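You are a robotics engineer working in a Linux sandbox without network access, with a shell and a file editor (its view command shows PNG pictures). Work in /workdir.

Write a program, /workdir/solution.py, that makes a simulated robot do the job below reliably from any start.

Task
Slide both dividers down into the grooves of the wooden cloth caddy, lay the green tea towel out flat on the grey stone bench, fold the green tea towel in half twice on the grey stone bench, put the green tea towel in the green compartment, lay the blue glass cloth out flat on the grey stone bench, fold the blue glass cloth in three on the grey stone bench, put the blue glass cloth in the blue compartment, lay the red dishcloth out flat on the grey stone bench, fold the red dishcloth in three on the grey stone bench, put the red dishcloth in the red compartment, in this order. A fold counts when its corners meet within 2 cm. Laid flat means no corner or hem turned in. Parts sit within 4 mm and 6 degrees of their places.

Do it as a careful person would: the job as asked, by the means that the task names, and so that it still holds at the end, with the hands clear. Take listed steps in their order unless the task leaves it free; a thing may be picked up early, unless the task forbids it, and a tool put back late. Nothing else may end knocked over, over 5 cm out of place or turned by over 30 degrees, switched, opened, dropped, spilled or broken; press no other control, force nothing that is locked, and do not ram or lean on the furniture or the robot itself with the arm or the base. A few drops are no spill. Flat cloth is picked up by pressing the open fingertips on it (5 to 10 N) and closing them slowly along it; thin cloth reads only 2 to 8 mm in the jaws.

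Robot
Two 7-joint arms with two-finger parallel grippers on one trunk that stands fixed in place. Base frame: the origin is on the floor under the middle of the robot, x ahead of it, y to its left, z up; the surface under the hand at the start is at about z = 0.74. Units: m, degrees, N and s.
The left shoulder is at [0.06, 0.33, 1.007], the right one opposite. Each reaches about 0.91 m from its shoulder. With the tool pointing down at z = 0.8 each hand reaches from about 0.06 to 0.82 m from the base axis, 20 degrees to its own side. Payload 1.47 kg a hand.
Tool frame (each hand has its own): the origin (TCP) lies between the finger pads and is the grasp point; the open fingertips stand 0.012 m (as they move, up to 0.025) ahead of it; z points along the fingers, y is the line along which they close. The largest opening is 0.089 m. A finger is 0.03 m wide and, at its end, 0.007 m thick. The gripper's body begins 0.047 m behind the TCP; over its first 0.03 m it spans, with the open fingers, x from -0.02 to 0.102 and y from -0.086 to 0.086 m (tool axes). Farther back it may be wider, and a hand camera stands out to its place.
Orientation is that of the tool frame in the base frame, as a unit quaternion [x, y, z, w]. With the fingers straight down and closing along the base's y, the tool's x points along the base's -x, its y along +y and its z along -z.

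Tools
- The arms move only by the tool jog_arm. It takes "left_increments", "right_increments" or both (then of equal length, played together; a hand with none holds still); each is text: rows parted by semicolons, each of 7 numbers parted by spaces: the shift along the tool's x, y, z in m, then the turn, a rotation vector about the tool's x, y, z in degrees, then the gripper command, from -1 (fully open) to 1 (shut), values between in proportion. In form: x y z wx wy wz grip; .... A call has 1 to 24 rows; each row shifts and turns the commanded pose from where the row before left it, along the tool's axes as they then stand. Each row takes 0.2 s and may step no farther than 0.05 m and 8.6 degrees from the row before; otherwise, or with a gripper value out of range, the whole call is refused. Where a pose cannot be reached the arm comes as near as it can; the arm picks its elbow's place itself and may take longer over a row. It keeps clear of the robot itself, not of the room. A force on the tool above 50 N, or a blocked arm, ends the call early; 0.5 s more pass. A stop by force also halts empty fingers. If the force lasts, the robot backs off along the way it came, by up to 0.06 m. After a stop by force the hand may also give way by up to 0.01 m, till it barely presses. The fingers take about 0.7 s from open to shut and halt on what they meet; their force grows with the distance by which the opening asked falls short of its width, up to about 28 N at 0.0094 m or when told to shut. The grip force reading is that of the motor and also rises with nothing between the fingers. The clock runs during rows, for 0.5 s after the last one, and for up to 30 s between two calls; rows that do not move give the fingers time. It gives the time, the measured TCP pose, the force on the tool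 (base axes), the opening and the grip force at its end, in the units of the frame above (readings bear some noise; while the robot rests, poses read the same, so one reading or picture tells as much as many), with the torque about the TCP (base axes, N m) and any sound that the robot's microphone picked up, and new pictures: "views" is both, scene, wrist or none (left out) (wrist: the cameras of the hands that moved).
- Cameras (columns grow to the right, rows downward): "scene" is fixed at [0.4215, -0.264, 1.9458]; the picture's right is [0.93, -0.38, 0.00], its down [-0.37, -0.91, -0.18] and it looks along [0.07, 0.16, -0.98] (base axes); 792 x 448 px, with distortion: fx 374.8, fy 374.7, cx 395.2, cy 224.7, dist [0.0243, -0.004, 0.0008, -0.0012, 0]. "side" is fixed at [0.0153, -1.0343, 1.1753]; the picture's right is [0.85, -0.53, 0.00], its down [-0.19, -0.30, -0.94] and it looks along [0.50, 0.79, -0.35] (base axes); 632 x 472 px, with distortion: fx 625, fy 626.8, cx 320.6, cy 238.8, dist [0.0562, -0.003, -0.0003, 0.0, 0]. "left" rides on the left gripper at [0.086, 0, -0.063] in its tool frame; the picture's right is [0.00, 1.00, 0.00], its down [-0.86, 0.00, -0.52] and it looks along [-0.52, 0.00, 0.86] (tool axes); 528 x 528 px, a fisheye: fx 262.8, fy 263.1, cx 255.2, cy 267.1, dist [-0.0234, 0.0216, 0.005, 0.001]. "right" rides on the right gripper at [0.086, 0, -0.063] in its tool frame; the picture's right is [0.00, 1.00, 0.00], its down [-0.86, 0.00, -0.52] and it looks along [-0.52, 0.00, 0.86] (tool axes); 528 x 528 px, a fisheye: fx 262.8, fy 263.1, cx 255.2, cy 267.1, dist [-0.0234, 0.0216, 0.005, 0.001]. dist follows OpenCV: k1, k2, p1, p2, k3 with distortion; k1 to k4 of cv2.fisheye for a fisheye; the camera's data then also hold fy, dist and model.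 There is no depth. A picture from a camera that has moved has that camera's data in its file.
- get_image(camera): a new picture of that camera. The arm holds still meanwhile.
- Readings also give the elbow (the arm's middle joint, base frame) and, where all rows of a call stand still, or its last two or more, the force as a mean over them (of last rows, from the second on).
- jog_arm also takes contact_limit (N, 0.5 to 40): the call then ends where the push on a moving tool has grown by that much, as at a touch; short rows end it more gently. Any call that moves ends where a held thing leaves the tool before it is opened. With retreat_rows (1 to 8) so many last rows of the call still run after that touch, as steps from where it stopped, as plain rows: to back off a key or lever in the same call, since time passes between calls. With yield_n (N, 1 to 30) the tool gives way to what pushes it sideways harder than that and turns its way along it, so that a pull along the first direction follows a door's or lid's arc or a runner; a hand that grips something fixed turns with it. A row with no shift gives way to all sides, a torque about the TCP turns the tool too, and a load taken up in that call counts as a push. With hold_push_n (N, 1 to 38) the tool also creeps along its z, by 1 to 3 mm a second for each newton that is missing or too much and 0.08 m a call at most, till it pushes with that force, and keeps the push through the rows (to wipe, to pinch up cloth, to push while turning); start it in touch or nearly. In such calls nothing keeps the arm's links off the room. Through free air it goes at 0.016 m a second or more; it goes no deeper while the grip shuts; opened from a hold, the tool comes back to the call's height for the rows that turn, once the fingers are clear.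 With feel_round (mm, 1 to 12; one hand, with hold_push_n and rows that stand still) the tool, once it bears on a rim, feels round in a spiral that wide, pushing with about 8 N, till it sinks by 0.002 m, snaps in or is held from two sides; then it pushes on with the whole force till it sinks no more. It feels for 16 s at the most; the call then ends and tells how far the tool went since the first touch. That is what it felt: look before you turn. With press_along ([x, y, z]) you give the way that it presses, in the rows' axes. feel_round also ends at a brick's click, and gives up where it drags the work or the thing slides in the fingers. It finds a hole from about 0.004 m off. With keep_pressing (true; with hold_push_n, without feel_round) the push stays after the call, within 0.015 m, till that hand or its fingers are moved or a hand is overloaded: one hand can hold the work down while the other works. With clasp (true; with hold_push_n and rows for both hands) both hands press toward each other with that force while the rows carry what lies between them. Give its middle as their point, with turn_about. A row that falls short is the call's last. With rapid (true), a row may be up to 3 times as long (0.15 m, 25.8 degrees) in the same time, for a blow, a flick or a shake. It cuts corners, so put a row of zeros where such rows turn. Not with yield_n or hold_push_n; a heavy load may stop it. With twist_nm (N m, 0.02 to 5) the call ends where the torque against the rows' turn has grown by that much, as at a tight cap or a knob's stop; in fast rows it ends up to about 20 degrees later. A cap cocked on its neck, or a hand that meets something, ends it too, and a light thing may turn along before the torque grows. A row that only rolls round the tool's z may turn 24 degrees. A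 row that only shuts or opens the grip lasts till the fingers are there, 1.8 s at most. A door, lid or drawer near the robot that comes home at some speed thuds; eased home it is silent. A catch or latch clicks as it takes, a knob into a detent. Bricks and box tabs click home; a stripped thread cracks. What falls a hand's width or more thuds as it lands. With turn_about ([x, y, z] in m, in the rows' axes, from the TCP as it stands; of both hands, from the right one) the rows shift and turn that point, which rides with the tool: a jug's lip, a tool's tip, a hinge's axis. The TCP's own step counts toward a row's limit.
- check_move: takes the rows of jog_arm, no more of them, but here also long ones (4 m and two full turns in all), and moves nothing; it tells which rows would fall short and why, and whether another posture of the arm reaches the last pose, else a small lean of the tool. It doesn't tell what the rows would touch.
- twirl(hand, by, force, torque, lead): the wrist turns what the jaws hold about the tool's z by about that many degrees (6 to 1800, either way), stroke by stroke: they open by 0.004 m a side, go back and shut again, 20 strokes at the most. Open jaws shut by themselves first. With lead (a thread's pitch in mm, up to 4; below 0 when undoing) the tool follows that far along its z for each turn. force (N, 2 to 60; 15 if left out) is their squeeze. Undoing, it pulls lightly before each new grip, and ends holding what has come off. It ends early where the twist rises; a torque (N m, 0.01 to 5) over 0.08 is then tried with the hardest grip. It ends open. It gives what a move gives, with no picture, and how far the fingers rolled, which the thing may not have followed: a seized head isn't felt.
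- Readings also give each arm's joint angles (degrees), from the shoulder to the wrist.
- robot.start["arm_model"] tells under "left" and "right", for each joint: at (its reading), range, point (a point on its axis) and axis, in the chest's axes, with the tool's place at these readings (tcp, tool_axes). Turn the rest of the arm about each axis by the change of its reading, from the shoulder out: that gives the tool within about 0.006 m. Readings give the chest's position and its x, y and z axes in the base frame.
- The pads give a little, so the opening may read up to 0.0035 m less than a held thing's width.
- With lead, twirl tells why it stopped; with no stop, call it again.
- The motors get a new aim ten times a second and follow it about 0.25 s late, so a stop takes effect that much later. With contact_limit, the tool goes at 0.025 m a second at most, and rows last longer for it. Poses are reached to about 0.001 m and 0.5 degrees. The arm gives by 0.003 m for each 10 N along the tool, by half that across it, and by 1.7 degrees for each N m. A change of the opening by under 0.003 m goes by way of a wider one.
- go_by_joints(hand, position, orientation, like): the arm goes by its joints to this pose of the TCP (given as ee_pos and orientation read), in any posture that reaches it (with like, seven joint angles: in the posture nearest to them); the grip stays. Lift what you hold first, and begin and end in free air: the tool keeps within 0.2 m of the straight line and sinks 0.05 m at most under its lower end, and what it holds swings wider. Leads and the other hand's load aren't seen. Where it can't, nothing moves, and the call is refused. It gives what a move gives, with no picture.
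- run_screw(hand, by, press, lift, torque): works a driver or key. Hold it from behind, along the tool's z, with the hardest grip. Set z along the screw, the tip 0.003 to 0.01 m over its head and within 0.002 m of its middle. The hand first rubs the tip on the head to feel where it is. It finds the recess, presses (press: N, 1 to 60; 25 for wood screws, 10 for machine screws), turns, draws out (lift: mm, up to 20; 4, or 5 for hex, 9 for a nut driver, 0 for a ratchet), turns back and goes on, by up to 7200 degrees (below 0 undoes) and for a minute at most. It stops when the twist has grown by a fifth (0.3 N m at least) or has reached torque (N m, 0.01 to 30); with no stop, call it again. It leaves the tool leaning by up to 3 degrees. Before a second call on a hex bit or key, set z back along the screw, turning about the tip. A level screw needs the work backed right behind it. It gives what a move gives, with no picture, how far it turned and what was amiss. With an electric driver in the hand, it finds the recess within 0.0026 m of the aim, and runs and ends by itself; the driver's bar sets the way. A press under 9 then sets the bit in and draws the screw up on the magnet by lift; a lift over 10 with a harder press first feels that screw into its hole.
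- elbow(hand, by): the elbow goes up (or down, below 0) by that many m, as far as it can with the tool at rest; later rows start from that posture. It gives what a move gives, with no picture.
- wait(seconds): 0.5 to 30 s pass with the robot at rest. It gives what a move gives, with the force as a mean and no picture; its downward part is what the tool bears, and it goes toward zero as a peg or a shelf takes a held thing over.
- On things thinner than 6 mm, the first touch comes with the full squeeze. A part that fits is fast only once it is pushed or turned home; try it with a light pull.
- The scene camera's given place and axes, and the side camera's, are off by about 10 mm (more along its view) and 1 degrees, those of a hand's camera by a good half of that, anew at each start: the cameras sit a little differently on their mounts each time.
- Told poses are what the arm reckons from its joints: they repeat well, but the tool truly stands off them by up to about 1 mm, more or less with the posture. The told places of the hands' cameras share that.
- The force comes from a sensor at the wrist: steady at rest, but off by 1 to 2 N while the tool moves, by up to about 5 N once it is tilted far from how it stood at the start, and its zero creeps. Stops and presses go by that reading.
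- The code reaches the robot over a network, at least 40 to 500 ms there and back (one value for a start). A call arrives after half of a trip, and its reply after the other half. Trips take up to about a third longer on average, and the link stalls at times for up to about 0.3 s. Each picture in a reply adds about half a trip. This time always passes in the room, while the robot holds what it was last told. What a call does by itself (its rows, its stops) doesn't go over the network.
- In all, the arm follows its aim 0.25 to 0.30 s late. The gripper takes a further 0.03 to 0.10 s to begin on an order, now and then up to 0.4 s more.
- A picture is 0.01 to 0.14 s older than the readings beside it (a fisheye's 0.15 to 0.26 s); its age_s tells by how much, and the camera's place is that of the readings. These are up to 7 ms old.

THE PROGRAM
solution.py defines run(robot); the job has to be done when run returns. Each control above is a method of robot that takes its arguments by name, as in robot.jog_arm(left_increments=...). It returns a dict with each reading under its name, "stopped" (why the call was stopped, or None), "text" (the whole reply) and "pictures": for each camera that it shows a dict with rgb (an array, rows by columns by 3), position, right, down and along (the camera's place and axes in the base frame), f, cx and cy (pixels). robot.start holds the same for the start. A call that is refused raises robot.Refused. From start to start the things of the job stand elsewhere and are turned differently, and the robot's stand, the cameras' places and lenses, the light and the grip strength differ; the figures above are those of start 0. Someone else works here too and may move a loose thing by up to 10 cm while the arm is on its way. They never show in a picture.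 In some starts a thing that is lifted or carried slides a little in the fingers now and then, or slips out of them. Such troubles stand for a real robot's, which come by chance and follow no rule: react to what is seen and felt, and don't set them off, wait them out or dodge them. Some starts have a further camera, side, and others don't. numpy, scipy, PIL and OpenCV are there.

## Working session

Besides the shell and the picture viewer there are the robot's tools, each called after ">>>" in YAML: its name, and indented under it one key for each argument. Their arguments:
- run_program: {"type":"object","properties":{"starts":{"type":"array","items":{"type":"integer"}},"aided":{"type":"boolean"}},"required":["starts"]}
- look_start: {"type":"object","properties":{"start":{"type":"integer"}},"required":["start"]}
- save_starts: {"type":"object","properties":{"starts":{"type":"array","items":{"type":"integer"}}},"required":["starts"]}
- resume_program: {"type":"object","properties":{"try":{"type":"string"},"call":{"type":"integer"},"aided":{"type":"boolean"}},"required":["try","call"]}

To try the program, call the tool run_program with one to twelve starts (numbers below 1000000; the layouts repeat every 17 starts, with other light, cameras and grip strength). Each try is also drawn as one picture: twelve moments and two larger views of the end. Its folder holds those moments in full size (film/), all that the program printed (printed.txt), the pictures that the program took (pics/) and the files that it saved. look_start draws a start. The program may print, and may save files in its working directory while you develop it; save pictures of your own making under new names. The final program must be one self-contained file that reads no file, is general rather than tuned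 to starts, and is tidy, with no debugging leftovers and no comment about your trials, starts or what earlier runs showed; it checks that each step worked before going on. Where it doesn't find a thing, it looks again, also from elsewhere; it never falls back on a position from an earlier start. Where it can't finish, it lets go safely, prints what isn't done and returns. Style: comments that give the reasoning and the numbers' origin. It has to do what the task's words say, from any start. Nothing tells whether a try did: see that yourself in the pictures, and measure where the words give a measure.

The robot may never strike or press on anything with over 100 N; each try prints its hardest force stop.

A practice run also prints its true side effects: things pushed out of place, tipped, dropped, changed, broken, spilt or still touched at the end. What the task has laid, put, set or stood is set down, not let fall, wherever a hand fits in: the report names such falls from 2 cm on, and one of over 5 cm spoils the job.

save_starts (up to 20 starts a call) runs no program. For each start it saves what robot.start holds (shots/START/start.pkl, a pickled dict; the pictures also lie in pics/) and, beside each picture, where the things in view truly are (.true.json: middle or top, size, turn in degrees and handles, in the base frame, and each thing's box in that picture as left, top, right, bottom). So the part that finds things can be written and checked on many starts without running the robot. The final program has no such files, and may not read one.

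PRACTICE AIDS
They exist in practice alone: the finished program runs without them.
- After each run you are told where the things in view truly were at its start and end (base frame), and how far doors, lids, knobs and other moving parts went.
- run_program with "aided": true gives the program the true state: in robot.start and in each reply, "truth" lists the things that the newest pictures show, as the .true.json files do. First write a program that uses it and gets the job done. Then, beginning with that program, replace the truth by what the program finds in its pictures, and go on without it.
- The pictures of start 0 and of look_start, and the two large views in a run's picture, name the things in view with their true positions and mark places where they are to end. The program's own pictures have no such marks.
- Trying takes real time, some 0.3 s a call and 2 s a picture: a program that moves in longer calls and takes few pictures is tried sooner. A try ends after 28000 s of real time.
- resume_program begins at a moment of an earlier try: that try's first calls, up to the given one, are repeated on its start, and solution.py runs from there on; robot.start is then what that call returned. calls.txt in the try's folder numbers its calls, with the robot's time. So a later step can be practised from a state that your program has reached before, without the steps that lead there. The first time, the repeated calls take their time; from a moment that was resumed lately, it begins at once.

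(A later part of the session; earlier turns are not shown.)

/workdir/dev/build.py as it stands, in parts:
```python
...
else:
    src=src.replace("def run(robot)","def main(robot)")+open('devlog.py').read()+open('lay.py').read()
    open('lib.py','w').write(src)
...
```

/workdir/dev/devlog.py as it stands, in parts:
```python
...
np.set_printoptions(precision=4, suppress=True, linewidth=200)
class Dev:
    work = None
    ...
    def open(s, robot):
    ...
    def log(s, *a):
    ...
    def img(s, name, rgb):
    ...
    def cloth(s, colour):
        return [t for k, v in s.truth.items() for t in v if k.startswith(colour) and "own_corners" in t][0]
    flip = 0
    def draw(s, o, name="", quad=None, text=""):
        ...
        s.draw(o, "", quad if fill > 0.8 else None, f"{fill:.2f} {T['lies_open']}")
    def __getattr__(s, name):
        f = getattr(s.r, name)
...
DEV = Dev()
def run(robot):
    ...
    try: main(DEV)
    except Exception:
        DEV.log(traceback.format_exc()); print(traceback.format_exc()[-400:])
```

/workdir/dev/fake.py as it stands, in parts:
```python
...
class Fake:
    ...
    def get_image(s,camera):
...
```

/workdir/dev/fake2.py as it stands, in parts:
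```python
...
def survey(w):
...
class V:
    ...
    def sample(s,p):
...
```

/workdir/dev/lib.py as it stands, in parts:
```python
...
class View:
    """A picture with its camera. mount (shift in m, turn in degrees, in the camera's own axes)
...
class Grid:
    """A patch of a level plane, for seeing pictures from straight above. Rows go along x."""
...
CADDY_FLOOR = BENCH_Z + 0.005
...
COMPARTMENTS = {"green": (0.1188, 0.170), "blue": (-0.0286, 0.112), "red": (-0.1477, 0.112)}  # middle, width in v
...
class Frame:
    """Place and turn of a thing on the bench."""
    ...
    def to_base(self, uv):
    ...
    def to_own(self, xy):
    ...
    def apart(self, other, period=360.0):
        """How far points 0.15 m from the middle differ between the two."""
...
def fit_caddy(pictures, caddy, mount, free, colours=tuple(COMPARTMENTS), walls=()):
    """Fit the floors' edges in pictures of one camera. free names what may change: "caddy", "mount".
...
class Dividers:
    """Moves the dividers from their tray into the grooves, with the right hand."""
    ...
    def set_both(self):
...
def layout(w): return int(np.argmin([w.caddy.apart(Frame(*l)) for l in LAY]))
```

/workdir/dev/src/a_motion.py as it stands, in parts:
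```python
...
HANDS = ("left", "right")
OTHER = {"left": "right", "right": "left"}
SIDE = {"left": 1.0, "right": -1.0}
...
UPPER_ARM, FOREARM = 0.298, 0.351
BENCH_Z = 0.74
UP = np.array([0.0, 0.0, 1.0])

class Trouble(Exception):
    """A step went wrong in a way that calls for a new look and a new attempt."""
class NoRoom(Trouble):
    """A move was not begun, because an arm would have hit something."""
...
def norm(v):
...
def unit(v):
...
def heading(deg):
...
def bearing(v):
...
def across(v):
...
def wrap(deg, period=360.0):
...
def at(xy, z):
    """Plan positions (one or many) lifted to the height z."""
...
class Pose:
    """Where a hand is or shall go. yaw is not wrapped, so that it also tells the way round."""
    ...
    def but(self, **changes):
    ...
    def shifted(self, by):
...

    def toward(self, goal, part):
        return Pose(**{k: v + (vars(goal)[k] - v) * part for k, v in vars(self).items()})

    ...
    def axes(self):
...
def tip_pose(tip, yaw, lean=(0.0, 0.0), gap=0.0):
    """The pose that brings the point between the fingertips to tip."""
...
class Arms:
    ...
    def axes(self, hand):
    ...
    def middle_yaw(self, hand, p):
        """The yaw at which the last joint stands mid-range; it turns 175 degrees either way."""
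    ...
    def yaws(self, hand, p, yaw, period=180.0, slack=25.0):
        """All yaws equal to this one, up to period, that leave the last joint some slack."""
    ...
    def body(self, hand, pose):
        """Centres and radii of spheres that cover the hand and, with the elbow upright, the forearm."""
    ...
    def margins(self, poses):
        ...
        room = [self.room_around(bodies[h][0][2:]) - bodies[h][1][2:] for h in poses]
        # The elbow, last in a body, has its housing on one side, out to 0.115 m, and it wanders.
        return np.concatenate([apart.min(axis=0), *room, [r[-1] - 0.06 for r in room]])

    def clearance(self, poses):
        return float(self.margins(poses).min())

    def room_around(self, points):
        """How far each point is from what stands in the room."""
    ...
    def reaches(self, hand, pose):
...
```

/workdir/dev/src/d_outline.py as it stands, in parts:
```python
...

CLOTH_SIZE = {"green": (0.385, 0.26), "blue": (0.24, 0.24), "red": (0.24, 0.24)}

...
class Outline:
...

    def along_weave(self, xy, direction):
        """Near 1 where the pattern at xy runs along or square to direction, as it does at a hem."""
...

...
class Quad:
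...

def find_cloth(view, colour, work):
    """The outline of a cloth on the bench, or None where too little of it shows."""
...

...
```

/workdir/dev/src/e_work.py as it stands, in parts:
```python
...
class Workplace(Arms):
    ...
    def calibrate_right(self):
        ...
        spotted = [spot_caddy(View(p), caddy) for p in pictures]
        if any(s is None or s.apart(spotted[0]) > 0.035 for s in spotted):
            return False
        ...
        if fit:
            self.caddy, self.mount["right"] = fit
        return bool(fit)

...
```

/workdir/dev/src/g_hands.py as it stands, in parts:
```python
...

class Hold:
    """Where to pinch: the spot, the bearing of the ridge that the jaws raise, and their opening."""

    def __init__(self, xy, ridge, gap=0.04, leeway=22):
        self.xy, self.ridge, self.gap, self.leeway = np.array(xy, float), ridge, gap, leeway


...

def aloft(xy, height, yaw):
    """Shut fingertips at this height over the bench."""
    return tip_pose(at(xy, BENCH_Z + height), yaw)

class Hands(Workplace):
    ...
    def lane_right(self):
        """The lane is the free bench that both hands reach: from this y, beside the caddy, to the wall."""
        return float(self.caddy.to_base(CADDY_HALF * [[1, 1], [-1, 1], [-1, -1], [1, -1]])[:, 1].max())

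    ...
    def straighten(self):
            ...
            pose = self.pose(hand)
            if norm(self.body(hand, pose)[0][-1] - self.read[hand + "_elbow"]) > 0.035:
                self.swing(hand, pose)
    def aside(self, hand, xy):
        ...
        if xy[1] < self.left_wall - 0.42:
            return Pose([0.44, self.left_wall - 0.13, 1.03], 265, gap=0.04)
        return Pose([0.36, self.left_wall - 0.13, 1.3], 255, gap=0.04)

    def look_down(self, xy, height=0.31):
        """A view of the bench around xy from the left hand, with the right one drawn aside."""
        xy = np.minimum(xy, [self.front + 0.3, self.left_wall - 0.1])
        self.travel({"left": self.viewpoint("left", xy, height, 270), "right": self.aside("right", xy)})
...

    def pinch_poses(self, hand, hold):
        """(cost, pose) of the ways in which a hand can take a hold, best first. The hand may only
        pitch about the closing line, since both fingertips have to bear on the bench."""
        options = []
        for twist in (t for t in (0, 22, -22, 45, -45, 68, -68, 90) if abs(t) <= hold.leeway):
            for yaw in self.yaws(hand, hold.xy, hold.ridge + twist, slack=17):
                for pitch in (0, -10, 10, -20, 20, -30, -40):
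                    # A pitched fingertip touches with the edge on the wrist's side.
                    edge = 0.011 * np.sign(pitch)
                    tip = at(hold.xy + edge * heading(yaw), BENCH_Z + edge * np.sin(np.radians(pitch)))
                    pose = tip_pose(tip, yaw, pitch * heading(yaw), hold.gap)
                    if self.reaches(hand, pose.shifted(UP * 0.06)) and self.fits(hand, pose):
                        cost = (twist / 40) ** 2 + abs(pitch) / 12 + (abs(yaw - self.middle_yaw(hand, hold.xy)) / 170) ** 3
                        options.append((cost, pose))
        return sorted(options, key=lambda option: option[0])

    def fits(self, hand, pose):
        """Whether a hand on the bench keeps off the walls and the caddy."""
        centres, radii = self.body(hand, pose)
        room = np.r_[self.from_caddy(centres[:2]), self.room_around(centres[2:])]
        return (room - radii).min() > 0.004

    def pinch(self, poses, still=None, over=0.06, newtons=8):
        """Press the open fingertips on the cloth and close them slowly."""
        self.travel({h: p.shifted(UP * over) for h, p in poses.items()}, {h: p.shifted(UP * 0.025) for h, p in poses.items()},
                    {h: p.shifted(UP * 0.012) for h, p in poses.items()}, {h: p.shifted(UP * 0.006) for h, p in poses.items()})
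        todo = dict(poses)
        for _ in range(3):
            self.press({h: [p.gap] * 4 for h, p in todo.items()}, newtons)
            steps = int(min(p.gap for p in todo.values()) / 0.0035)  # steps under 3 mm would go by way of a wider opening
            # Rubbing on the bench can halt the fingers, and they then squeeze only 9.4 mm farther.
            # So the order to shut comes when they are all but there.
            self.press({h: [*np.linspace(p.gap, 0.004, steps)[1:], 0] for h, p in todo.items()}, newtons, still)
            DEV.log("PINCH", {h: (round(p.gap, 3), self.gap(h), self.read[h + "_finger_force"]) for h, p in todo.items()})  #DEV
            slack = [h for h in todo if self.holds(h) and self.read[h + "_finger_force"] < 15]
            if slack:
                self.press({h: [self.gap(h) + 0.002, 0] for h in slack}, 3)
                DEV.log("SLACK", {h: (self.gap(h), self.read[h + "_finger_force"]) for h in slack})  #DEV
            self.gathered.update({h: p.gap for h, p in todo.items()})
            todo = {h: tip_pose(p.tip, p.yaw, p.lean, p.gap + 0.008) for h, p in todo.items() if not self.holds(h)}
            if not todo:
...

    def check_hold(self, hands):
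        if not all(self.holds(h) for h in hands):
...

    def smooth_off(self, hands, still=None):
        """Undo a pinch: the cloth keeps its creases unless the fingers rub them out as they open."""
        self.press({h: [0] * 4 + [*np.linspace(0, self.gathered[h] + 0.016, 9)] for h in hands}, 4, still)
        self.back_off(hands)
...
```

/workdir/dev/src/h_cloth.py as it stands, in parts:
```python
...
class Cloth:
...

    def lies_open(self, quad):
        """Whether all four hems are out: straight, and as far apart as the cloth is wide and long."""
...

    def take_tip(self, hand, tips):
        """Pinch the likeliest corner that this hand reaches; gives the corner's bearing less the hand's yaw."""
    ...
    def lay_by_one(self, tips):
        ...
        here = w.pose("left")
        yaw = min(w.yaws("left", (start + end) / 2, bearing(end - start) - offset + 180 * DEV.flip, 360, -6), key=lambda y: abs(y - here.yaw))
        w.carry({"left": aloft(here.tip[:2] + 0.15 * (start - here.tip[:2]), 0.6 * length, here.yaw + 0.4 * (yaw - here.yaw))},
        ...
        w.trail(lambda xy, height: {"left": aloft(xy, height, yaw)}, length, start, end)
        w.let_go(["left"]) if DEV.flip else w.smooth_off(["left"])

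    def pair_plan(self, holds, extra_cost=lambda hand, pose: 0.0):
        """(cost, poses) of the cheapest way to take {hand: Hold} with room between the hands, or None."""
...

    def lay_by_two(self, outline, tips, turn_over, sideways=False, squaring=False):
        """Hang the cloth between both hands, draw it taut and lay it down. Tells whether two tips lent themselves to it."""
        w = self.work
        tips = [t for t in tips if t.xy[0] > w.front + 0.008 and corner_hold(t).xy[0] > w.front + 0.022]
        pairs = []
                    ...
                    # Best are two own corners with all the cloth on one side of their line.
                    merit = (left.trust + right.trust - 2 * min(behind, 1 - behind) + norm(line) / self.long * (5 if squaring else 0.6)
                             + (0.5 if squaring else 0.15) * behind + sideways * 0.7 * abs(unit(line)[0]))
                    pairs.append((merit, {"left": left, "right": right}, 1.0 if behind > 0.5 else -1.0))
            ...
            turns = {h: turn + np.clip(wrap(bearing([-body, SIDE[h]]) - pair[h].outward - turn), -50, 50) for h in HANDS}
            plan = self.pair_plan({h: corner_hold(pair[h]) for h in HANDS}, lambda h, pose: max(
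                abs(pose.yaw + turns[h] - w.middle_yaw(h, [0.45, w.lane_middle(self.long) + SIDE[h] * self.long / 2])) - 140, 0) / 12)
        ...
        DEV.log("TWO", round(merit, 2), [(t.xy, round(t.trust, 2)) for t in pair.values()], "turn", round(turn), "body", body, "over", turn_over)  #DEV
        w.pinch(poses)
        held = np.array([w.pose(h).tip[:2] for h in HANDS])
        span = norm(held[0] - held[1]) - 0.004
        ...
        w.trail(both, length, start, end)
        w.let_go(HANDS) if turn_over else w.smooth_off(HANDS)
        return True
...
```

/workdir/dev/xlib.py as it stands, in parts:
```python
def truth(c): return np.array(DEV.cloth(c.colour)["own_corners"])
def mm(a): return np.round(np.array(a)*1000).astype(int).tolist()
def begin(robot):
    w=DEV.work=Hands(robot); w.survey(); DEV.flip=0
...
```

```bash
cd /workdir/dev; cp -r src src_old1; python3 - <<'EOF'
import re
def sub(f,a,b):
    s=open('src/'+f).read(); assert a in s,(f,a); open('src/'+f,'w').write(s.replace(a,b))
def cut(f,a,b,new):
    s=open('src/'+f).read(); i=s.index(a); j=s.index(b,i) if b else len(s); open('src/'+f,'w').write(s[:i]+new+s[j:])
open('ed.py','w').write('''def sub(f,a,b):
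    s=open('src/'+f).read(); assert a in s,(f,a); open('src/'+f,'w').write(s.replace(a,b))
def cut(f,a,b,new):
    s=open('src/'+f).read(); i=s.index(a); j=s.index(b,i) if b else len(s); open('src/'+f,'w').write(s[:i]+new+s[j:])
''')
# survey
cut('e_work.py','        if any(s is None or s.apart','        if fit:\n            self.caddy, self.mount','''        if None in spotted:
            return False
        # A first guess: the place at which the caddy shows is its own, less the camera's offset.
        effect = np.vstack([np.hstack([np.eye(2), -View(p).axes[:2, :2]]) for p in pictures])
        shown = np.concatenate([s.centre for s in spotted])
        guess = np.linalg.lstsq(effect, shown, rcond=None)[0]
        if np.abs(effect @ guess - shown).max() > 0.015:
            return False  # it was moved between two pictures
        fit = fit_caddy(pictures, Frame(*guess[:2], spotted[1].yaw), np.r_[0.7 * guess[2:], np.zeros(4)], ("caddy", "mount"))
''')
# elbow
sub('a_motion.py','''        return np.concatenate([apart.min(axis=0), *room, [r[-1] - 0.06 for r in room]])
''','''        elbows = [r[-1] - 0.06 for r in room]
        if "left" in poses:
            # Once the upper arm tips back past the vertical, the elbow gives way sideways instead.
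            shoulder = self.shoulder["left"]
            back = max((left[-1] - shoulder)[:2] @ heading(self.middle_yaw("left", left[-5])), 0)
            elbows.append(self.room_around(np.array([shoulder + [0, 1.2 * back, UPPER_ARM]]))[0] - 0.12)
        return np.concatenate([apart.min(axis=0), *room, elbows])
''')
sub('g_hands.py','Pose([0.44, self.left_wall - 0.13, 1.03]','Pose([0.49, self.left_wall - 0.13, 1.03]')
sub('g_hands.py','Pose([0.36, self.left_wall - 0.13, 1.3]','Pose([0.41, self.left_wall - 0.13, 1.3]')
sub('g_hands.py','xy = np.minimum(xy, [self.front + 0.3, self.left_wall - 0.1])','xy = np.clip(xy, [0.48, -0.2], [self.back - 0.14, self.left_wall - 0.1])')
sub('g_hands.py','''- self.read[hand + "_elbow"]) > 0.035:''','''- self.read[hand + "_elbow"]) > 0.035 or abs(self.read[hand + "_joint angles"][2]) > 25:''')
cut('g_hands.py','    def pinch_poses','    def check_hold','''    def pinch_poses(self, hand, hold):
        """(cost, pose) of the ways in which a hand can take a hold, best first. The hand may only
        pitch about the closing line, since both fingertips have to bear on the bench."""
        options = []
        for twist in (t for t in (0, 22, -22, 45, -45, 68, -68, 90) if abs(t) <= hold.leeway):
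            for yaw in self.yaws(hand, hold.xy, hold.ridge + twist, slack=17):
                for pitch in PITCHES:
                    pose = resting(hold.xy + TIP_EDGE * np.sign(pitch) * heading(yaw), yaw, pitch, hold.gap, hold.floor)
                    if self.reaches(hand, pose.shifted(UP * 0.06)) and self.fits(hand, pose, hold.floor > BENCH_Z):
                        cost = (twist / 40) ** 2 + abs(pitch) / 12 + (abs(yaw - self.middle_yaw(hand, hold.xy)) / 170) ** 3
                        options.append((cost, pose))
        return sorted(options, key=lambda option: option[0])

    def fits(self, hand, pose, in_caddy=False):
        """Whether a hand on the bench keeps off the walls and the caddy."""
        centres, radii = self.body(hand, pose)
        room = np.r_[self.from_caddy(centres[:2]) + in_caddy, self.room_around(centres[2:])]
        return min((room - radii).min(), self.elbow_room(hand, centres)) > 0.004

    def pair_plan(self, holds, extra_cost=lambda hand, pose: 0.0):
        """(cost, poses) of the cheapest way to take {hand: Hold} with room between the hands, or None."""
        options = {h: sorted(((c + extra_cost(h, p), p) for c, p in self.pinch_poses(h, holds[h])), key=lambda x: x[0])[:20] for h in HANDS}
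        pairs = sorted(((a + b, {"left": p, "right": q}) for a, p in options["left"] for b, q in options["right"]), key=lambda x: x[0])
        return next(((cost, poses) for cost, poses in pairs[:120]
                     if all(self.clearance({h: p.shifted(UP * z) for h, p in poses.items()}) > 0.004 for z in (0, 0.06))), None)

    def touch_down(self, poses, newtons):
        self.travel(*({h: p.shifted(UP * z) for h, p in poses.items()} for z in (0.06, 0.025, 0.012, 0.006)))
        self.press({h: [p.gap] * 4 for h, p in poses.items()}, newtons)

    def close_on(self, hands, newtons, still=None):
        """Close the fingers slowly along the cloth that they bear on."""
        gaps = {h: self.asked_gap[h] for h in hands}
        steps = int(min(gaps.values()) / 0.0036)  # steps under 3 mm would go by way of a wider opening
        # Rubbing on the bench can halt the fingers, and they then squeeze only 9.4 mm farther.
        # So the order to shut comes when they are all but there, and again if they still end slack.
        self.press({h: [*np.linspace(gap, 0.004, steps)[1:], 0] for h, gap in gaps.items()}, newtons, still)
        first = {h: (self.gap(h), self.read[h + "_finger_force"]) for h in hands}  #DEV
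        slack = [h for h in hands if self.holds(h) and self.read[h + "_finger_force"] < 15]
        if slack:
            self.press({h: [self.gap(h) + 0.002, 0] for h in slack}, 3)
        DEV.log("PINCH", newtons, " ".join(f"{h[0]} {gaps[h]*1000:.0f} p{norm(self.pose(h).lean):.0f} {first[h][0]*1000:.1f}/{first[h][1]:.0f} ={self.gap(h)*1000:.1f}" for h in hands))  #DEV
        self.gathered.update(gaps)

    def pinch(self, poses, still=None):
        """Press the open fingertips on the cloth and close them, wider each time that they miss."""
        for _ in range(3):
            self.touch_down(poses, 8)
            self.close_on(poses, 8, still)
            poses = {h: p.opened(p.gap + 0.008) for h, p in poses.items() if not self.holds(h)}
            if not poses:
                return
        raise Trouble("the fingers did not catch the cloth")

    def pinch_layers(self, poses, layers):
        """Pinch through folded cloth. A lower layer that lies very flat tends to stay down, which
        shows in the jaws. Each pinch loosens it a little, so smoothing out and repeating helps."""
        for attempt in range(7):
            gap = DEV.pick("gap", (0.036, 0.045, 0.056))
            if DEV.pick("hump", (0, 1)) and all(self.fits(h, p.opened(0.075)) for h, p in poses.items()) and self.clearance({h: p.opened(0.075) for h, p in poses.items()}) > 0.004:
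                self.touch_down({h: p.opened(0.075) for h, p in poses.items()}, 12)
                self.press({h: np.linspace(0.071, 0.059, 4) for h in poses}, 12)
            self.touch_down({h: p.opened(gap) for h, p in poses.items()}, 12)
            self.close_on(poses, 12)
            DEV.pinched(self, poses, layers, attempt)  #DEV
            # A doubled layer reads 1.7 to 2.4 mm; much more is a crumple.
            poses = {h: p for h, p in poses.items() if not 0.00165 * layers < self.gap(h) < 0.003 * layers + 0.002}
            if not poses:
                return
            self.smooth_off(poses, beyond=0.003)
        raise Trouble("the fingers did not catch all layers")

    def press(self, gaps, newtons, still=None):
        """Bear on the bench while the fingers go through these openings. With still ({hand: plan direction})
        a hand moves along, so that the cloth stays where it is on that side of it."""
        rows = {}
        for hand in gaps:
            pose = self.pose(hand)
            side = at(still[hand] if still else (0, 0), 0)
            drift = -0.5 * abs(pose.axes[:, 1] @ unit(side)) * pose.axes.T @ side
            rows[hand] = [(drift * change, np.zeros(3), gap) for gap, change in zip(gaps[hand], np.diff([pose.gap, *gaps[hand]]))]
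            rows[hand][-1] = (np.zeros(3), *rows[hand][-1][1:])  # a row without a shift waits for the fingers
        self.play(rows, hold_push_n=newtons)

    def slide_plan(self, hand, hold, stations):
        """(cost, poses) of the most upright way for a hand from a hold through stations, or None."""
        marks = np.array([[*hold.xy, 0.0]] + [[*xy, turn] for xy, turn in stations])
        way = np.vstack([marks[:1]] + [np.linspace(a, b, int(norm((b - a) / [0.04, 0.04, 15])) + 2)[1:] for a, b in zip(marks, marks[1:])])
        plans = []
        for yaw in (y for t in range(-75, 91, 15) if abs(t) <= hold.leeway for y in self.yaws(hand, hold.xy, hold.ridge + t, slack=15)):
            roll = max(abs(yaw + mark[2] - self.middle_yaw(hand, mark)) for mark in way)
            poses = []
            for mark in way if roll < 160 else ():
                options = (resting(mark[:2], yaw + mark[2], pitch, hold.gap) for pitch in PITCHES)
                poses.append(next((p for p in options if self.reaches(hand, p.shifted(UP * 0.06)) and self.fits(hand, p)
                                   and self.fits(hand, p.shifted(UP * 0.06))), None))
                if poses[-1] is None:
                    break
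            if poses and poses[-1]:
                plans.append((max(norm(p.lean) for p in poses) / 12 + (roll / 170) ** 3, poses))
        return min(plans, key=lambda plan: plan[0], default=None)

    def slide(self, hold, *stations):
        """Push a cloth about on the bench: a station is where the held spot shall go, and its turn so far.
        Cloth grips cloth better than stone, so all of it follows, folds and all."""
        plans = [(*plan, hand) for hand in HANDS for plan in [self.slide_plan(hand, hold, stations)] if plan]
        if not plans:
            raise NoRoom("no hand can slide it there")
        _, poses, hand = min(plans, key=lambda plan: plan[0])
        nearest = min((p.p for p in poses), key=lambda p: SIDE[hand] * p[1])
        self.travel({OTHER[hand]: self.aside(OTHER[hand], nearest)})
        self.touch_down({hand: poses[0]}, 5)
        sunk = self.pose(hand).p - poses[0].p
        self.go(hand, *(p.shifted(sunk) for p in poses[1:]), speed=0.12, hold_push_n=5)
        self.back_off([hand])

''')
sub('g_hands.py','''    def __init__(self, xy, ridge, gap=0.04, leeway=22):
        self.xy, self.ridge, self.gap, self.leeway = np.array(xy, float), ridge, gap, leeway
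''','''    def __init__(self, xy, ridge, gap=0.04, leeway=22, floor=BENCH_Z):
        self.xy, self.ridge, self.gap, self.leeway, self.floor = np.array(xy, float), ridge, gap, leeway, floor
''')
sub('g_hands.py','class Hold:','''PITCHES = (0, -10, 10, -20, 20, -30, -40)  # the other way the camera would soon reach the bench
TIP_EDGE = 0.011  # half the width of a fingertip


class Hold:''')
sub('g_hands.py','def aloft(xy, height, yaw):\n    """Shut fingertips at this height over the bench."""\n    return tip_pose(at(xy, BENCH_Z + height), yaw)','''def resting(xy, yaw, pitch, gap, floor=BENCH_Z):
    """Both fingertips on the floor. Pitched, they touch with their edges on the wrist's side."""
    return tip_pose(at(xy, floor + TIP_EDGE * abs(np.sin(np.radians(pitch)))), yaw, pitch * heading(yaw), gap)


def aloft(xy, height, yaw, lean=(0.0, 0.0)):
    """Shut fingertips at this height over the bench."""
    return tip_pose(at(xy, BENCH_Z + height), yaw, lean)''')
sub('g_hands.py','def smooth_off(self, hands, still=None):','def smooth_off(self, hands, still=None, beyond=0.016):')
sub('g_hands.py','self.gathered[h] + 0.016','self.gathered[h] + beyond')
sub('a_motion.py','''    def toward(self''','''    def opened(self, gap):
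        return tip_pose(self.tip, self.yaw, self.lean, gap)

    def toward(self''')
cut('a_motion.py','        # The elbow, last in a body','    def clearance','''        return np.concatenate([apart.min(axis=0), *room, [self.elbow_room(h, bodies[h][0]) for h in poses]])

    def elbow_room(self, hand, body):
        """The elbow has its housing on one side, out to 0.115 m, and it wanders. Once the upper arm
        tips back past the vertical, the elbow gives way sideways rather than backward."""
        wrist, elbow, shoulder = body[-5], body[-1], self.shoulder[hand]
        back = max((elbow - shoulder)[:2] @ heading(self.middle_yaw(hand, wrist)), 0)
        sideways = shoulder + [0, SIDE[hand] * 1.2 * back, UPPER_ARM]
        return float((self.room_around(np.array([elbow, sideways])) - [0.14, 0.12]).min())

''')
# outline: nominal rectangle
sub('d_outline.py','(0.385, 0.26)','(0.385, 0.268)')
sub('d_outline.py','def find_cloth(','''def full_corners(outline):
    """Where the cloth's corners would be if all of it lay out: the rectangle of its size that
    covers the outline and runs along as much of the rim as it can."""
    half, best = np.array(CLOTH_SIZE[outline.colour]) / 2, (-np.inf, None)
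    for yaw in np.arange(0, 180, 0.5):
        frame = Frame(0, 0, yaw)
        rim = frame.to_own(outline.rim[::3])
        low, high = np.percentile(rim, [4, 96], axis=0)
        for flush in ((0, 0), (0, 1), (1, 0), (1, 1)):
            middle = np.where(flush, high - half, low + half)
            beyond = (np.abs(rim - middle) - half).max(axis=1)
            score = np.exp(-(beyond / 0.004) ** 2).sum() - np.maximum(beyond - 0.004, 0).sum() / 0.005
            if score > best[0]:
                best = (score, frame.to_base(middle + half * CORNERS))
    return best[1]


def find_cloth(''')
sub('d_outline.py','    def along_weave','''    def nearest(self, xy):
        return self.rim[np.linalg.norm(self.rim - xy, axis=1).argmin()]

    def along_weave''')
sub('a_motion.py','UP = np.array','CORNERS = np.array([[-1, -1], [1, -1], [1, 1], [-1, 1]])\nUP = np.array')
sub('g_hands.py','CADDY_HALF * [[1, 1], [-1, 1], [-1, -1], [1, -1]]','CADDY_HALF * CORNERS')
cut('h_cloth.py','    def lies_open','    def take_tip','''    def work_place(self, width):
        """Where the middle of something this wide is best put for both hands to work on it."""
        return np.array([max(self.work.front + 0.26, 0.51), self.work.lane_middle(width)])

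    def lay_flat(self):
        """Hanging and trailing opens the heap. What is then still turned in is stroked out if it lies
        on top, and else wiped out over the bench's edge. Each remedy that fails calls for a rougher one."""
        best, stalls = -np.inf, 0
        for _ in range(30):
            outline = self.see()
            corners, fill = full_corners(outline), outline.area / (self.long * self.short)
            missing = np.array([norm(c - outline.nearest(c)) for c in corners])
            opened = fill > 0.72 and missing.max() < 0.1
            merit = 1.4 - 2 * missing.sum() if opened else 0.25 * fill
            stalls, best = (0, merit) if merit > best + 0.012 else (stalls + 1, best)
            DEV.state(self, outline, corners, fill, missing, stalls)  #DEV
            if missing.max() < 0.008 and fill > 0.95:
                return outline
            try:
                if opened and stalls in (0, 2):
                    self.smooth(outline, corners, missing)
                elif opened and stalls in (1, 3):
                    self.wipe(outline, corners[missing.argmax()])
                elif opened and stalls == 4 and self.lay_by_two(outline, True):
                    best = -np.inf
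                elif stalls > 3 or not self.lay_by_two(outline, stalls == 2, sideways=stalls % 2 == 1):
                    self.lay_by_one(outline.tips)
                    best = -np.inf
            except Trouble as trouble:
                DEV.log("TROUBLE", trouble)  #DEV
                self.work.put_down()
        raise Trouble("it would not lie flat")

    def smooth(self, outline, corners, missing):
        """Stroke the cloth out along its diagonals. One hand stops short of its corner and holds the
        cloth, while the other rolls out what is turned over and slides off."""
        w = self.work
        middle = corners.mean(axis=0)
        shift = self.work_place(np.ptp(corners[:, 1])) - middle
        if norm(shift) > 0.06:
            w.slide(Hold(outline.centre, 0, 0.08, 90), (outline.centre + shift, 0))
        else:
            shift = np.zeros(2)
        for pair in sorted(((0, 2), (1, 3)), key=lambda pair: -missing[list(pair)].max()):
            if missing[list(pair)].max() < 0.005:
                continue
            holds, ends = {}, {}
            for hand, i in zip(HANDS, sorted(pair, key=lambda i: -corners[i] @ [0.2, 1])):
                outward, crease = unit(corners[i] - middle), outline.nearest(corners[i])
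                begin = corners[i] + 2 * (crease - corners[i]) - 0.03 * outward
                begin -= max((begin - middle) @ outward - 0.075, 0) * outward
                holds[hand] = Hold(begin + shift, bearing(outward) + 90, 0, 45)
                ends[hand] = shift + (corners[i] + 0.012 * outward if missing[i] == missing[list(pair)].max() else crease - 0.025 * outward)
            crowded = max(0.15 - norm(holds["left"].xy - holds["right"].xy), 0)
            anchor = min(HANDS, key=lambda h: norm(ends[h] - middle - shift))
            holds[anchor].xy += min(crowded, norm(ends[anchor] - holds[anchor].xy)) * unit(ends[anchor] - holds[anchor].xy)
            plan = w.pair_plan(holds)
            DEV.log("SMOOTH", pair, bool(plan))  #DEV
            if plan:
                w.touch_down(plan[1], 3)
                ends = {h: np.clip(xy, [w.front + 0.015, w.lane_right() + 0.025], [w.back - 0.04, w.left_wall - 0.05]) for h, xy in ends.items()}
                w.carry({h: w.pose(h).shifted(at(ends[h] - holds[h].xy, 0)) for h in HANDS}, speed=0.06, hold_push_n=3)
                w.back_off(HANDS)
        self.place = middle + shift

    def wipe(self, outline, corner):
        """Let a corner hang over the bench's front edge and draw it back: the edge peels out what is turned under."""
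        w = self.work
        crease = outline.nearest(corner)
        outward = unit(corner - crease + 0.01 * unit(corner - outline.centre))
        spot = outline.centre - 0.02 * outward
        middle, turn = self.work_place(self.diagonal), wrap(180 - bearing(outward))
        out = max(w.front + (crease - spot) @ outward - norm(corner - crease) - 0.045, w.front + 0.06)
        DEV.log("WIPE", round(turn))  #DEV
        w.slide(Hold(spot, 0, 0.08, 90), (middle, turn), ([out, middle[1]], turn), (middle, turn))
        self.place = middle

''')
cut('h_cloth.py','    def pair_plan','    def lay_by_two','')
sub('h_cloth.py','def lay_by_two(self, outline, tips, turn_over, sideways=False, squaring=False):','def lay_by_two(self, outline, turn_over, sideways=False):')
sub('h_cloth.py','tips = [t for t in tips if t.xy[0] > w.front + 0.008','tips = [t for t in outline.tips if t.xy[0] > w.front + 0.008')
sub('h_cloth.py','''norm(line) / self.long * (5 if squaring else 0.6)
                             + (0.5 if squaring else 0.15) * behind''','''0.6 * norm(line) / self.long
                             + 0.15 * behind''')
sub('h_cloth.py','plan = self.pair_plan(','plan = w.pair_plan(')
sub('h_cloth.py','        w.pinch(poses)\n','        w.pinch(poses, {h: -SIDE[h] * heading(90 - turn) for h in HANDS})\n')
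sub('h_cloth.py','w.let_go(HANDS) if turn_over else w.smooth_off(HANDS)','w.let_go(HANDS) if turn_over else w.smooth_off(HANDS, {h: (0, -SIDE[h]) for h in HANDS})')
sub('h_cloth.py','+ 180 * DEV.flip','+ 180')
sub('h_cloth.py','w.let_go(["left"]) if DEV.flip else w.smooth_off(["left"])','w.let_go(["left"])')
EOF
cat > src/i_fold.py <<'EOF'
# ---------------------------------------------------------------- folding and stowing

class Folder(Cloth):
    """Folds are made by their creases: a hem that is carried over by its corners stays turned back."""

    def square_up(self, outline, depth, width):
        """Slide the cloth to the work place, with the side of this depth pointing away from the robot."""
        for _ in range(3):
            quad = Quad(outline)
            middle, goal = quad.corners.mean(axis=0), self.work_place(max(depth - 0.06, width))
            turns = [wrap(-bearing(quad.sides[i] - quad.sides[i + 2]), 180) for i in (0, 1)]
            turn = min(turns, key=lambda t: abs(quad.lengths[turns.index(t)] - depth) + abs(t) / 3000)
            if abs(turn) < 12 and norm(goal - middle) < 0.05:
                return quad
            self.work.slide(Hold(middle, 0, 0.08, 90), (goal, turn))
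            self.place = goal
            outline = self.see()
        raise Trouble("it would not slide")

    def crease_poses(self, quad, part, gap, inset):
        """How both hands pinch the line that lies this part of the way from the near side to the far."""
        near_right, far_right, far_left, near_left = quad.corners
        ends = {"right": near_right + part * (far_right - near_right), "left": near_left + part * (far_left - near_left)}
        along = unit(ends["left"] - ends["right"])
        plan = self.work.pair_plan({h: Hold(ends[h] - SIDE[h] * inset * along, bearing(along), gap, 0) for h in HANDS})
        if plan is None:
            raise NoRoom("the hands have no room on the crease")
        return plan[1], across(along)

    def lay_off(self, forward):
        """Let go of a crease so that its ridge topples forward."""
        w = self.work
        w.move({h: w.pose(h).but(gap=0.02).shifted(UP * 0.006) for h in HANDS})
        w.set_gap({h: 0.02 for h in HANDS})
        w.carry(*({h: w.pose(h).shifted(at(0.03 * forward, up)) for h in HANDS} for up in (0.012, 0.08)), speed=0.12)

    def halve(self, outline, depth, width, layers):
        """Lift the cloth by its middle line, and trail it down with the halves hanging together."""
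        w = self.work
        quad = self.square_up(outline, depth, width)
        DEV.result(self, "before", quad=quad)  #DEV
        poses, forward = self.crease_poses(quad, 0.5, 0.04 if layers == 1 else 0.056, 0.018 if layers == 1 else min(0.03, 0.16 * width))
        w.pinch(poses) if layers == 1 else w.pinch_layers(poses, layers)
        now = {h: w.pose(h) for h in HANDS}
        hang = (depth - max(w.gathered[h] for h in HANDS)) / 2 + 0.005
        end = (now["left"].tip[0] + now["right"].tip[0]) / 2 - 0.46
        start = end - hang - DEV.pick("drag", (0.04, 0.07))
        lean = DEV.pick("lean", (0, 35))

        def both(ahead, height, tilt):
            return {h: aloft(p.tip[:2] + ahead * forward, height, p.yaw, p.lean - tilt * lean * forward) for h, p in now.items()}

        w.carry(both(0.3 * start, hang + 0.02, 0.3), both(start, hang + 0.03, 0.5), speed=0.12)
        w.check_hold(HANDS)
        DEV.hanging(self, forward)  #DEV
        w.carry(both(start, hang + 0.012, 0.5), *(both(start + (end - start) * np.sin(a) ** 1.3, 0.008 + (hang + 0.004) * np.cos(a) ** 1.3, 0.5 + a / np.pi)
                                                  for a in np.radians(np.linspace(11, 90, 8))), speed=0.1)
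        self.place = (now["left"].tip[:2] + now["right"].tip[:2]) / 2 + (end - hang / 2) * forward
        self.lay_off(forward)
        return self.check_fold(depth / 2, width)

    def fold_in_three(self, outline):
        """Lift the line one third in from the far hem and carry it over the near hem: a zigzag of three layers."""
        w = self.work
        quad = self.square_up(outline, self.long, self.short)
        DEV.result(self, "before", quad=quad)  #DEV
        gap = DEV.pick("zgap", (0.034, 0.045))
        poses, forward = self.crease_poses(quad, 2 / 3, gap, 0.018)
        w.pinch(poses, {h: forward for h in HANDS})
        now = {h: w.pose(h) for h in HANDS}
        way = 2 / 3 * self.long - 0.75 * gap + DEV.pick("more", (0, 0.01))
        top = DEV.pick("top", (0.045, 0.057, 0.07))
        w.carry(*({h: aloft(p.tip[:2] + way * (1 - np.cos(np.pi * k)) / 2 * forward, 0.003 + 0.009 * k + top * np.sin(np.pi * k), p.yaw, p.lean)
                   for h, p in now.items()} for k in np.linspace(0.1, 1, 10)), speed=0.1)
        self.place = quad.corners.mean(axis=0) + self.long / 3 * forward
        self.lay_off(forward)
        return self.check_fold(self.long / 3, self.short)

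    def check_fold(self, depth, width):
        """Layers that do not meet make the packet larger than one of them."""
        outline = self.see()
        size = np.array(cv2.minAreaRect((outline.rim * 1000).astype(np.float32))[1]) / 1000
        excess = np.sort(size) - np.sort([depth, width])
        DEV.result(self, f"fold{depth*1000:.0f}x{width*1000:.0f}", outline, extra=("excess", mm(excess), "fill", round(outline.area / depth / width, 2)))  #DEV
        if np.abs(excess).max() > 0.03:
            raise Trouble("the fold came out crooked")
        return outline

    def fold(self, outline):
        if self.colour != "green":
            return self.fold_in_three(outline)
        if DEV.pick("order", "AB") == "A":
            return self.halve(self.halve(outline, self.long, self.short, 1), self.short, self.long / 2, 2)
        return self.halve(self.halve(outline, self.short, self.long, 1), self.long, self.short / 2, 2)

    def stow(self, outline):
        """Draw the packet by one end over the caddy's wall. Lying all the way, its layers stay together."""
        w = self.work
        length, width, layers = (self.long / 2, self.short / 2, 4) if self.colour == "green" else (self.short, self.long / 3, 3)
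        goal = w.caddy.to_base([0, COMPARTMENTS[self.colour][0]])
        inward = w.caddy.u * -np.sign(w.caddy.u @ [0.5, 1])
        over_wall = inward[1] < -0.7 and DEV.pick("how", "DDH") == "D"
        lead = heading(-90) if over_wall else inward
        middle, turn = self.packet(outline, lead)
        place = self.work_place(length)
        if over_wall:
            place = goal - 0.2 * inward + [0, length / 2]
            place[0] = np.clip(place[0], w.front + width / 2 + 0.015, w.back - width / 2 - 0.02)
            while place[0] > 0.5 and not w.pinch_poses("right", self.end_hold(place + [0.01, 0], lead, length)):
                place[0] -= 0.01
        w.slide(Hold(middle, bearing(lead) - turn + 90, 0.08, 90 if width > 0.1 else 30), (place, turn))
        self.place = place
        outline = self.see()
        DEV.result(self, "slid", outline)  #DEV
        middle, turn = self.packet(outline, inward)
        options = w.pinch_poses("right", self.end_hold(middle, heading(bearing(inward) - turn), length))
        if not options:
            raise NoRoom("the packet is out of reach")
        _, pose = min(options, key=lambda o: o[0] + max(abs(o[1].yaw + turn - w.middle_yaw("right", goal + 0.06 * inward)) - 150, 0) / 5)
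        w.travel({"left": w.aside("left", middle)})
        w.pinch_layers({"right": pose}, layers)
        tail = length - 0.042 - w.gathered["right"] / 2
        end = tail - length / 2 + 0.012

        def along(ahead, height):
            return {"right": aloft(goal + ahead * inward, height, pose.yaw + turn)}

        if over_wall:
            clear = 0.065 + 0.25 * width  # the sides droop
            w.carry(along(-0.21, clear), along(-0.12, clear), along(end - 0.05, 0.05), along(end, 0.014), speed=0.09)
        else:
            tip = w.pose("right").tip[:2]
            w.carry(*({"right": aloft(tip - lead * tail * 0.7 * (1 - np.cos(a)), (tail + 0.08) * np.sin(a), pose.yaw)}
                      for a in np.radians([15, 30, 50, 70, 90])), along(-0.122, tail + 0.08), speed=0.12)
            w.carry(*(along(-0.122 + (end + 0.122) * np.sin(a) ** 1.3, 0.014 + tail * np.cos(a) ** 1.3) for a in np.radians(np.linspace(0, 90, 9))), speed=0.1)
        w.check_hold(["right"])
        w.smooth_off(["right"], {"right": -inward}, beyond=0.004)
        DEV.stowed(self)  #DEV

    def packet(self, outline, lead):
        """A packet's middle, and the turn that makes its near or right end point to lead."""
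        middle, (a, b), yaw = cv2.minAreaRect((outline.rim * 1000).astype(np.float32))
        end = heading(yaw + 90 * (b > a))
        return np.array(middle) / 1000, wrap(bearing(lead) - bearing(end * -np.sign(end @ [1, 1])))

    def end_hold(self, middle, lead, length):
        return Hold(middle + (length / 2 - 0.042) * lead, bearing(lead) + 90, 0.06, 0)

    def take_out(self):
        w = self.work
        spot = w.caddy.to_base([0, COMPARTMENTS[self.colour][0]]) + 0.05 * w.caddy.u * np.sign(w.caddy.u @ [-0.5, 1])
        w.travel({"left": w.aside("left", [0, w.left_wall])})
        w.pinch({"right": w.pinch_poses("right", Hold(spot, w.caddy.yaw + 90, 0.04, 90, CADDY_FLOOR))[0][1]})
        self.bring_to_lane()

    def bring_to_lane(self):
        w = self.work
        self.ferry(np.array([w.front + 0.38, w.lane_right() + 0.15]), np.array([w.front + 0.1, w.lane_right() + 0.31]), 200)
EOF
python3 - <<'EOF'
s=open('devlog.py').read()
i=s.index('    flip = 0'); j=s.index('    def __getattr__')
s=s[:i]+'''    picks = {}; rng = np.random.default_rng(); limit = 1e9
    def pick(s, name, options):
        s.picks[name] = v = options[s.rng.integers(len(options))]; return v
    def corners(s, c): return np.array(s.cloth(c.colour)["own_corners"]) if s.truth else np.zeros((4, 3))
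    def draw(s, o, name="", marks=(), text=""):
        im = np.ascontiguousarray(np.clip(o.rgb * 1.25, 0, 255).astype(np.uint8)); P = lambda p: tuple(int(np.clip(v, -999, 999)) for v in ((np.array(p)[:2] - o.grid.low) / o.grid.cell)[::-1])
        for c in marks: cv2.circle(im, P(c), 2, (255, 255, 0), -1)
        for c in s.corners(o): cv2.circle(im, P(c), 3, (0, 255, 255), 1)
        cv2.putText(im, text, (2, im.shape[0] - 4), 0, 0.6, (0, 0, 0), 2); s.img(o.colour[0] + name, im)
    def state(s, c, o, corners, fill, missing, stalls):
        T = s.cloth(c.colour) if s.truth else {"lies_open": None}
        s.log("STATE", s.n, c.colour, f"t{time.time()-s.t0:.0f} fill {fill:.2f} true", T["lies_open"], "st", stalls, mm(missing) if fill > 0.7 else "")
        s.draw(o, "", corners, f"{fill:.2f} {missing.max()*1000:.0f} st{stalls}")
        if time.time() - s.t0 > s.limit: raise TimeoutError
    def miss(s, c, name):
        C = s.corners(c); d = lambda a, b: round(1000 * norm(C[a] - C[b]))
        if c.colour == "green": return [d(0, 1), d(3, 2), d(0, 3), d(1, 2), d(0, 2), d(1, 3)]
        if d(0, 1) + d(2, 3) > d(0, 3) + d(1, 2): C = C[[0, 3, 2, 1]]
        a = unit((C[2] + C[3] - C[0] - C[1])[:2]); b = across(a) * np.sign(across(a) @ (C[1] - C[0])[:2] + 1e-9)
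        return mm([(C[1] - C[0])[:2] @ b, (C[2] - C[3])[:2] @ b, (C[1] - C[0])[:2] @ a, (C[2] - C[3])[:2] @ a])
    def result(s, c, name, o=None, quad=None, extra=()):
        q = quad or Quad(o); C = s.corners(c)
        s.log("RESULT", s.n, name, s.miss(c, name), "z", mm(C[:, 2] - .741), "len", mm(q.lengths), *extra, s.picks or "", "C", mm(C[:, :2] - q.corners.mean(axis=0))); s.picks = {}
        if o: s.draw(o, "_" + name, q.corners)
    def hanging(s, c, d):
        if not s.truth: return
        w = c.work; s.get_image(camera="scene"); C = s.corners(c) - (w.pose("right").tip + w.pose("left").tip) / 2
        s.log("HANG", mm(np.column_stack([C[:, :2] @ d, C[:, :2] @ across(d), C[:, 2]])), [w.pose(h).lean.round().tolist() for h in HANDS])
    def pinched(s, w, hands, layers, attempt):
        s.log("LAYERS", layers, "try", attempt, s.picks.get("gap"), s.picks.get("hump"), {h[0]: (round(w.gap(h) * 1000, 1), round(norm(w.pose(h).lean))) for h in hands})
    def stowed(s, c):
        w = c.work; v0 = COMPARTMENTS[c.colour][0]; goal = w.caddy.to_base([0, v0])
        w.travel({"right": w.viewpoint("right", goal, 0.22, min(w.yaws("right", goal, w.caddy.yaw), key=lambda y: abs(y - w.pose("right").yaw)))}); v = w.look("right")
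        g = Grid([-0.17, v0 - 0.1], [0.17, v0 + 0.1], 0.75, 0.001); im = np.ascontiguousarray(np.clip(1.25 * v.sample(at(w.caddy.to_base(g.xy), 0.752)), 0, 255).astype(np.uint8)); C = s.corners(c)
        for p in w.caddy.to_own(C): cv2.circle(im, tuple(int(np.clip(x, -999, 999)) for x in ((p - g.low) / g.cell)[::-1]), 3, (0, 255, 255), 1)
        s.img(c.colour[0] + "_stowed", im.transpose(1, 0, 2)); s.log("RESULT", s.n, "stowed", s.miss(c, ""), "z", mm(C[:, 2] - .746), s.picks, "C", mm(w.caddy.to_own(C) - [0, v0]), s.truth and s.cloth(c.colour)["top_z"]); s.picks = {}
'''+s[j:]
s=s.replace('class Dev:','def mm(a): return np.round(np.array(a)*1000).astype(int).tolist()\nclass Dev:').replace('    except Exception:\n','    except TimeoutError: pass\n    except Exception:\n').replace('[-400:]','[-200:]')
open('devlog.py','w').write(s)
EOF
cat > p1.py <<'EOF'
def main(robot):
    w=DEV.work=Hands(robot); w.survey(); L=layout(w); colour=["green","blue","green","red"][L%4]; DEV.log("STATE layout",L,colour); DEV.limit=LIMIT
    try: Dividers(w).set_both()
    except Trouble as t: DEV.log("TROUBLE",t)
    for k,other in enumerate(c for c in ("red","blue","green") if c!=colour):
        for _ in range(3):
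            try: DEV.focus=other; Cloth(w,other).park(-1.0+0.2*k); break
            except Trouble as t: DEV.log("TROUBLE",t); w.put_down()
    DEV.focus=colour; c=Folder(w,colour)
    for _ in range(12):
        try: c.stow(c.fold(c.lay_flat())); c.take_out()
        except Trouble as t: DEV.log("TROUBLE",t); w.put_down()
LIMIT=1700
EOF
cat fake2.py; cat fake.py | head -40
```

```text
"""dry run with made-up cloth shapes: python3 fake2.py LAYOUT"""
import sys,os,types,time,numpy as np,cv2
from fake import Fake
import tools
L=int(sys.argv[1]); T=tools.truth(L); g=lambda t:list(t.get('centre') or t.get('middle') or t.get('top'))[:2]
os.makedirs(f'/tmp/fk{L}',exist_ok=True); os.chdir(f'/tmp/fk{L}'); time.sleep=lambda t:0
M=types.ModuleType('m'); exec(compile(open('/workdir/solution.py').read(),'/workdir/solution.py','exec'),M.__dict__)
WALL=dict(zip(range(17),[.544,.544,.544,.544,.594,.594,.494,.544,.544,.544,.544,.494,.494,.594,.494,.494,.544]))
def survey(w):
    c=T['wooden cloth caddy'][0]; w.caddy=M.Frame(*g(c),c[[x for x in c if 'turn' in x or 'yaw' in x][0]]); f=g(T['grey stone bench'][0])[0]-.282
    for h in M.HANDS: w.swing(h,w.rest(h))
    w.front,w.back,w.left_wall=f+.003,f+.554,WALL[L]-.008
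M.Workplace.survey=survey
class V:
    def __init__(s,poly,col): s.poly,s.col,s.position=np.array(poly),col,np.array([.5,.2,1.1])
    def sees(s,p): return np.ones(p.shape[:-1],bool)
    def sample(s,p):
        im=np.full(p.shape,120,np.uint8); cv2.fillPoly(im,[np.round((s.poly-p[0,0,:2])*1000).astype(np.int32)[:,::-1].copy()],s.col); return im.astype(np.float32)
def see(c):
    w=c.work; w.look_down(c.place); c.k=getattr(c,'k',-1)+1; caller=sys._getframe(1).f_code.co_name
    x=max(w.front+.05,.32); y=w.lane_middle(c.long); a,b=c.short,c.long/2
    if caller.startswith(('lay_flat','park')): c.part=1
    elif c.k>1: c.part={1:2/3 if c.long==c.short else .5,2/3:1/3,.5:.25}.get(c.part,c.part)
    if c.k==0: P=np.array(g([v for k,v in T.items() if k.startswith(c.colour) and 'comp' not in k][0][0]))+[[-.06,-.07],[.05,-.03],[.06,.03],[0,.06],[-.05,.03]]
    elif c.k==1: P=c.place+np.array([[-.14,-.08],[0,-.11],[.14,.07],[-.08,.07]])
    elif c.k==2: P=[[x,y-b],[x+a-.025,y-b],[x+a,y-b+.025],[x+a,y+b],[x,y+b]]
    elif c.part==.25: P=[[x,y-b],[x+a/2,y-b],[x+a/2,y],[x,y]]
    else: P=[[x,y-b],[x+a*c.part,y-b],[x+a*c.part,y+b],[x,y+b]]
    o=M.Outline(V(P,{'red':(160,50,50),'green':(50,130,60),'blue':(50,70,160)}[c.colour]),c.colour,np.array(P),lambda g:True); c.place=o.centre; return o
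M.Cloth.see=see
M.Dev.cloth=lambda s,c:{'own_corners':[[.3,0,.74],[.55,0,.74],[.55,.3,.74],[.3,.3,.74]],'lies_open':0}
F=Fake(9,34+L%9); F.start=tools.start(L); F.r.update({k:v for k,v in F.start.items() if k!='pictures'}); F.r['text']=''; F.n=-2000
M.run(F)
"""kinematic stand-in to catch python errors: python3 fake.py RUN START  (replays pictures of a real try in order, then repeats the last one per camera)"""
import sys,glob,pickle,os,cv2,numpy as np,runpy,json
from scipy.spatial.transform import Rotation as Ro
class Refused(Exception): pass
class Fake:
    Refused=Refused
    def __init__(s,run,st):
        d=f'/workdir/runs/{int(run):03d}_start{st}'
        s.start=pickle.load(open(f'/workdir/shots/{int(st)%17}/start.pkl','rb')); s.r={k:v for k,v in s.start.items() if k not in('pictures',)}; s.r['text']=''; s.r['stopped']=None
        s.q={c:[f for f in sorted(glob.glob(d+f'/p*_{c}.pkl')) if 'p0000' not in f or c=='scene'] for c in('left','right','scene')}
        s.first={c:v[0] for c,v in s.q.items()}; s.n=0
    def get_image(s,camera):
        f=s.q[camera].pop(0) if s.q[camera] else s.first[camera]
        d=pickle.load(open(f,'rb')); d['pic']['rgb']=cv2.imdecode(d['pic']['rgb'],1)[...,::-1].copy()
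        return {'pictures':{camera:d['pic']},'truth':[t for v in d['truth'].values() for t in v],'text':'','stopped':None}
    def put(s,h,p,R,q7=None):
        sh=np.array([.06,.33 if h=='left' else -.33]); sg=s.start['arm_model'][h]['axis'][0][2]
        z=R[:,2]; ax=np.cross([0,0,-1],z); n=np.linalg.norm(ax); R0=Ro.from_rotvec(ax/max(n,1e-9)*np.arctan2(n,-z[2])).as_matrix().T@R
        v=sg*(np.degrees(np.arctan2(*(p[:2]-sh)[::-1]))+180-np.degrees(np.arctan2(-R0[1,0],-R0[0,0])))
        J=list(s.r[h+'_joint angles']); ref=J[6] if q7 is None else q7; J[6]=ref+(v-ref+180)%360-180
        if abs(J[6])>175: print('joint7',h,J[6])
        s.r.update({h+'_ee_pos':p.round(4).tolist(),h+'_orientation':Ro.from_matrix(R).as_quat().tolist(),h+'_joint angles':J})
    def go_by_joints(s,hand,position,orientation,like): s.put(hand,np.array(position),Ro.from_quat(orientation).as_matrix(),like[6]); return dict(s.r)
    def wait(s,seconds): return dict(s.r)
    def jog_arm(s,**kw):
        s.n+=1; assert s.n<600
        for h in('left','right'):
            if h+'_increments' in kw:
                p=np.array(s.r[h+'_ee_pos']); R=Ro.from_quat(s.r[h+'_orientation']).as_matrix(); rows=kw[h+'_increments'].split(';'); assert len(rows)<=24
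                for row in rows:
                    v=np.array(row.split(),float); k=3 if kw.get('rapid') else 1; assert np.linalg.norm(v[:3])<=.05*k and np.linalg.norm(v[3:6])<=8.6*k,v
                    p=p+R@v[:3]; R=R@Ro.from_rotvec(v[3:6],degrees=True).as_matrix(); s.put(h,p,R)
                s.r[h+'_finger_gap']=max(0.003,(1-v[6])*.0445)
        return dict(s.r)
if __name__=='__main__':
    os.makedirs('/tmp/fk',exist_ok=True); os.chdir('/tmp/fk'); os.system('rm -f /tmp/fk/*')
    import time; time.sleep=lambda t:0
    runpy.run_path('/workdir/solution.py')['run'](Fake(*sys.argv[1:3]))
```

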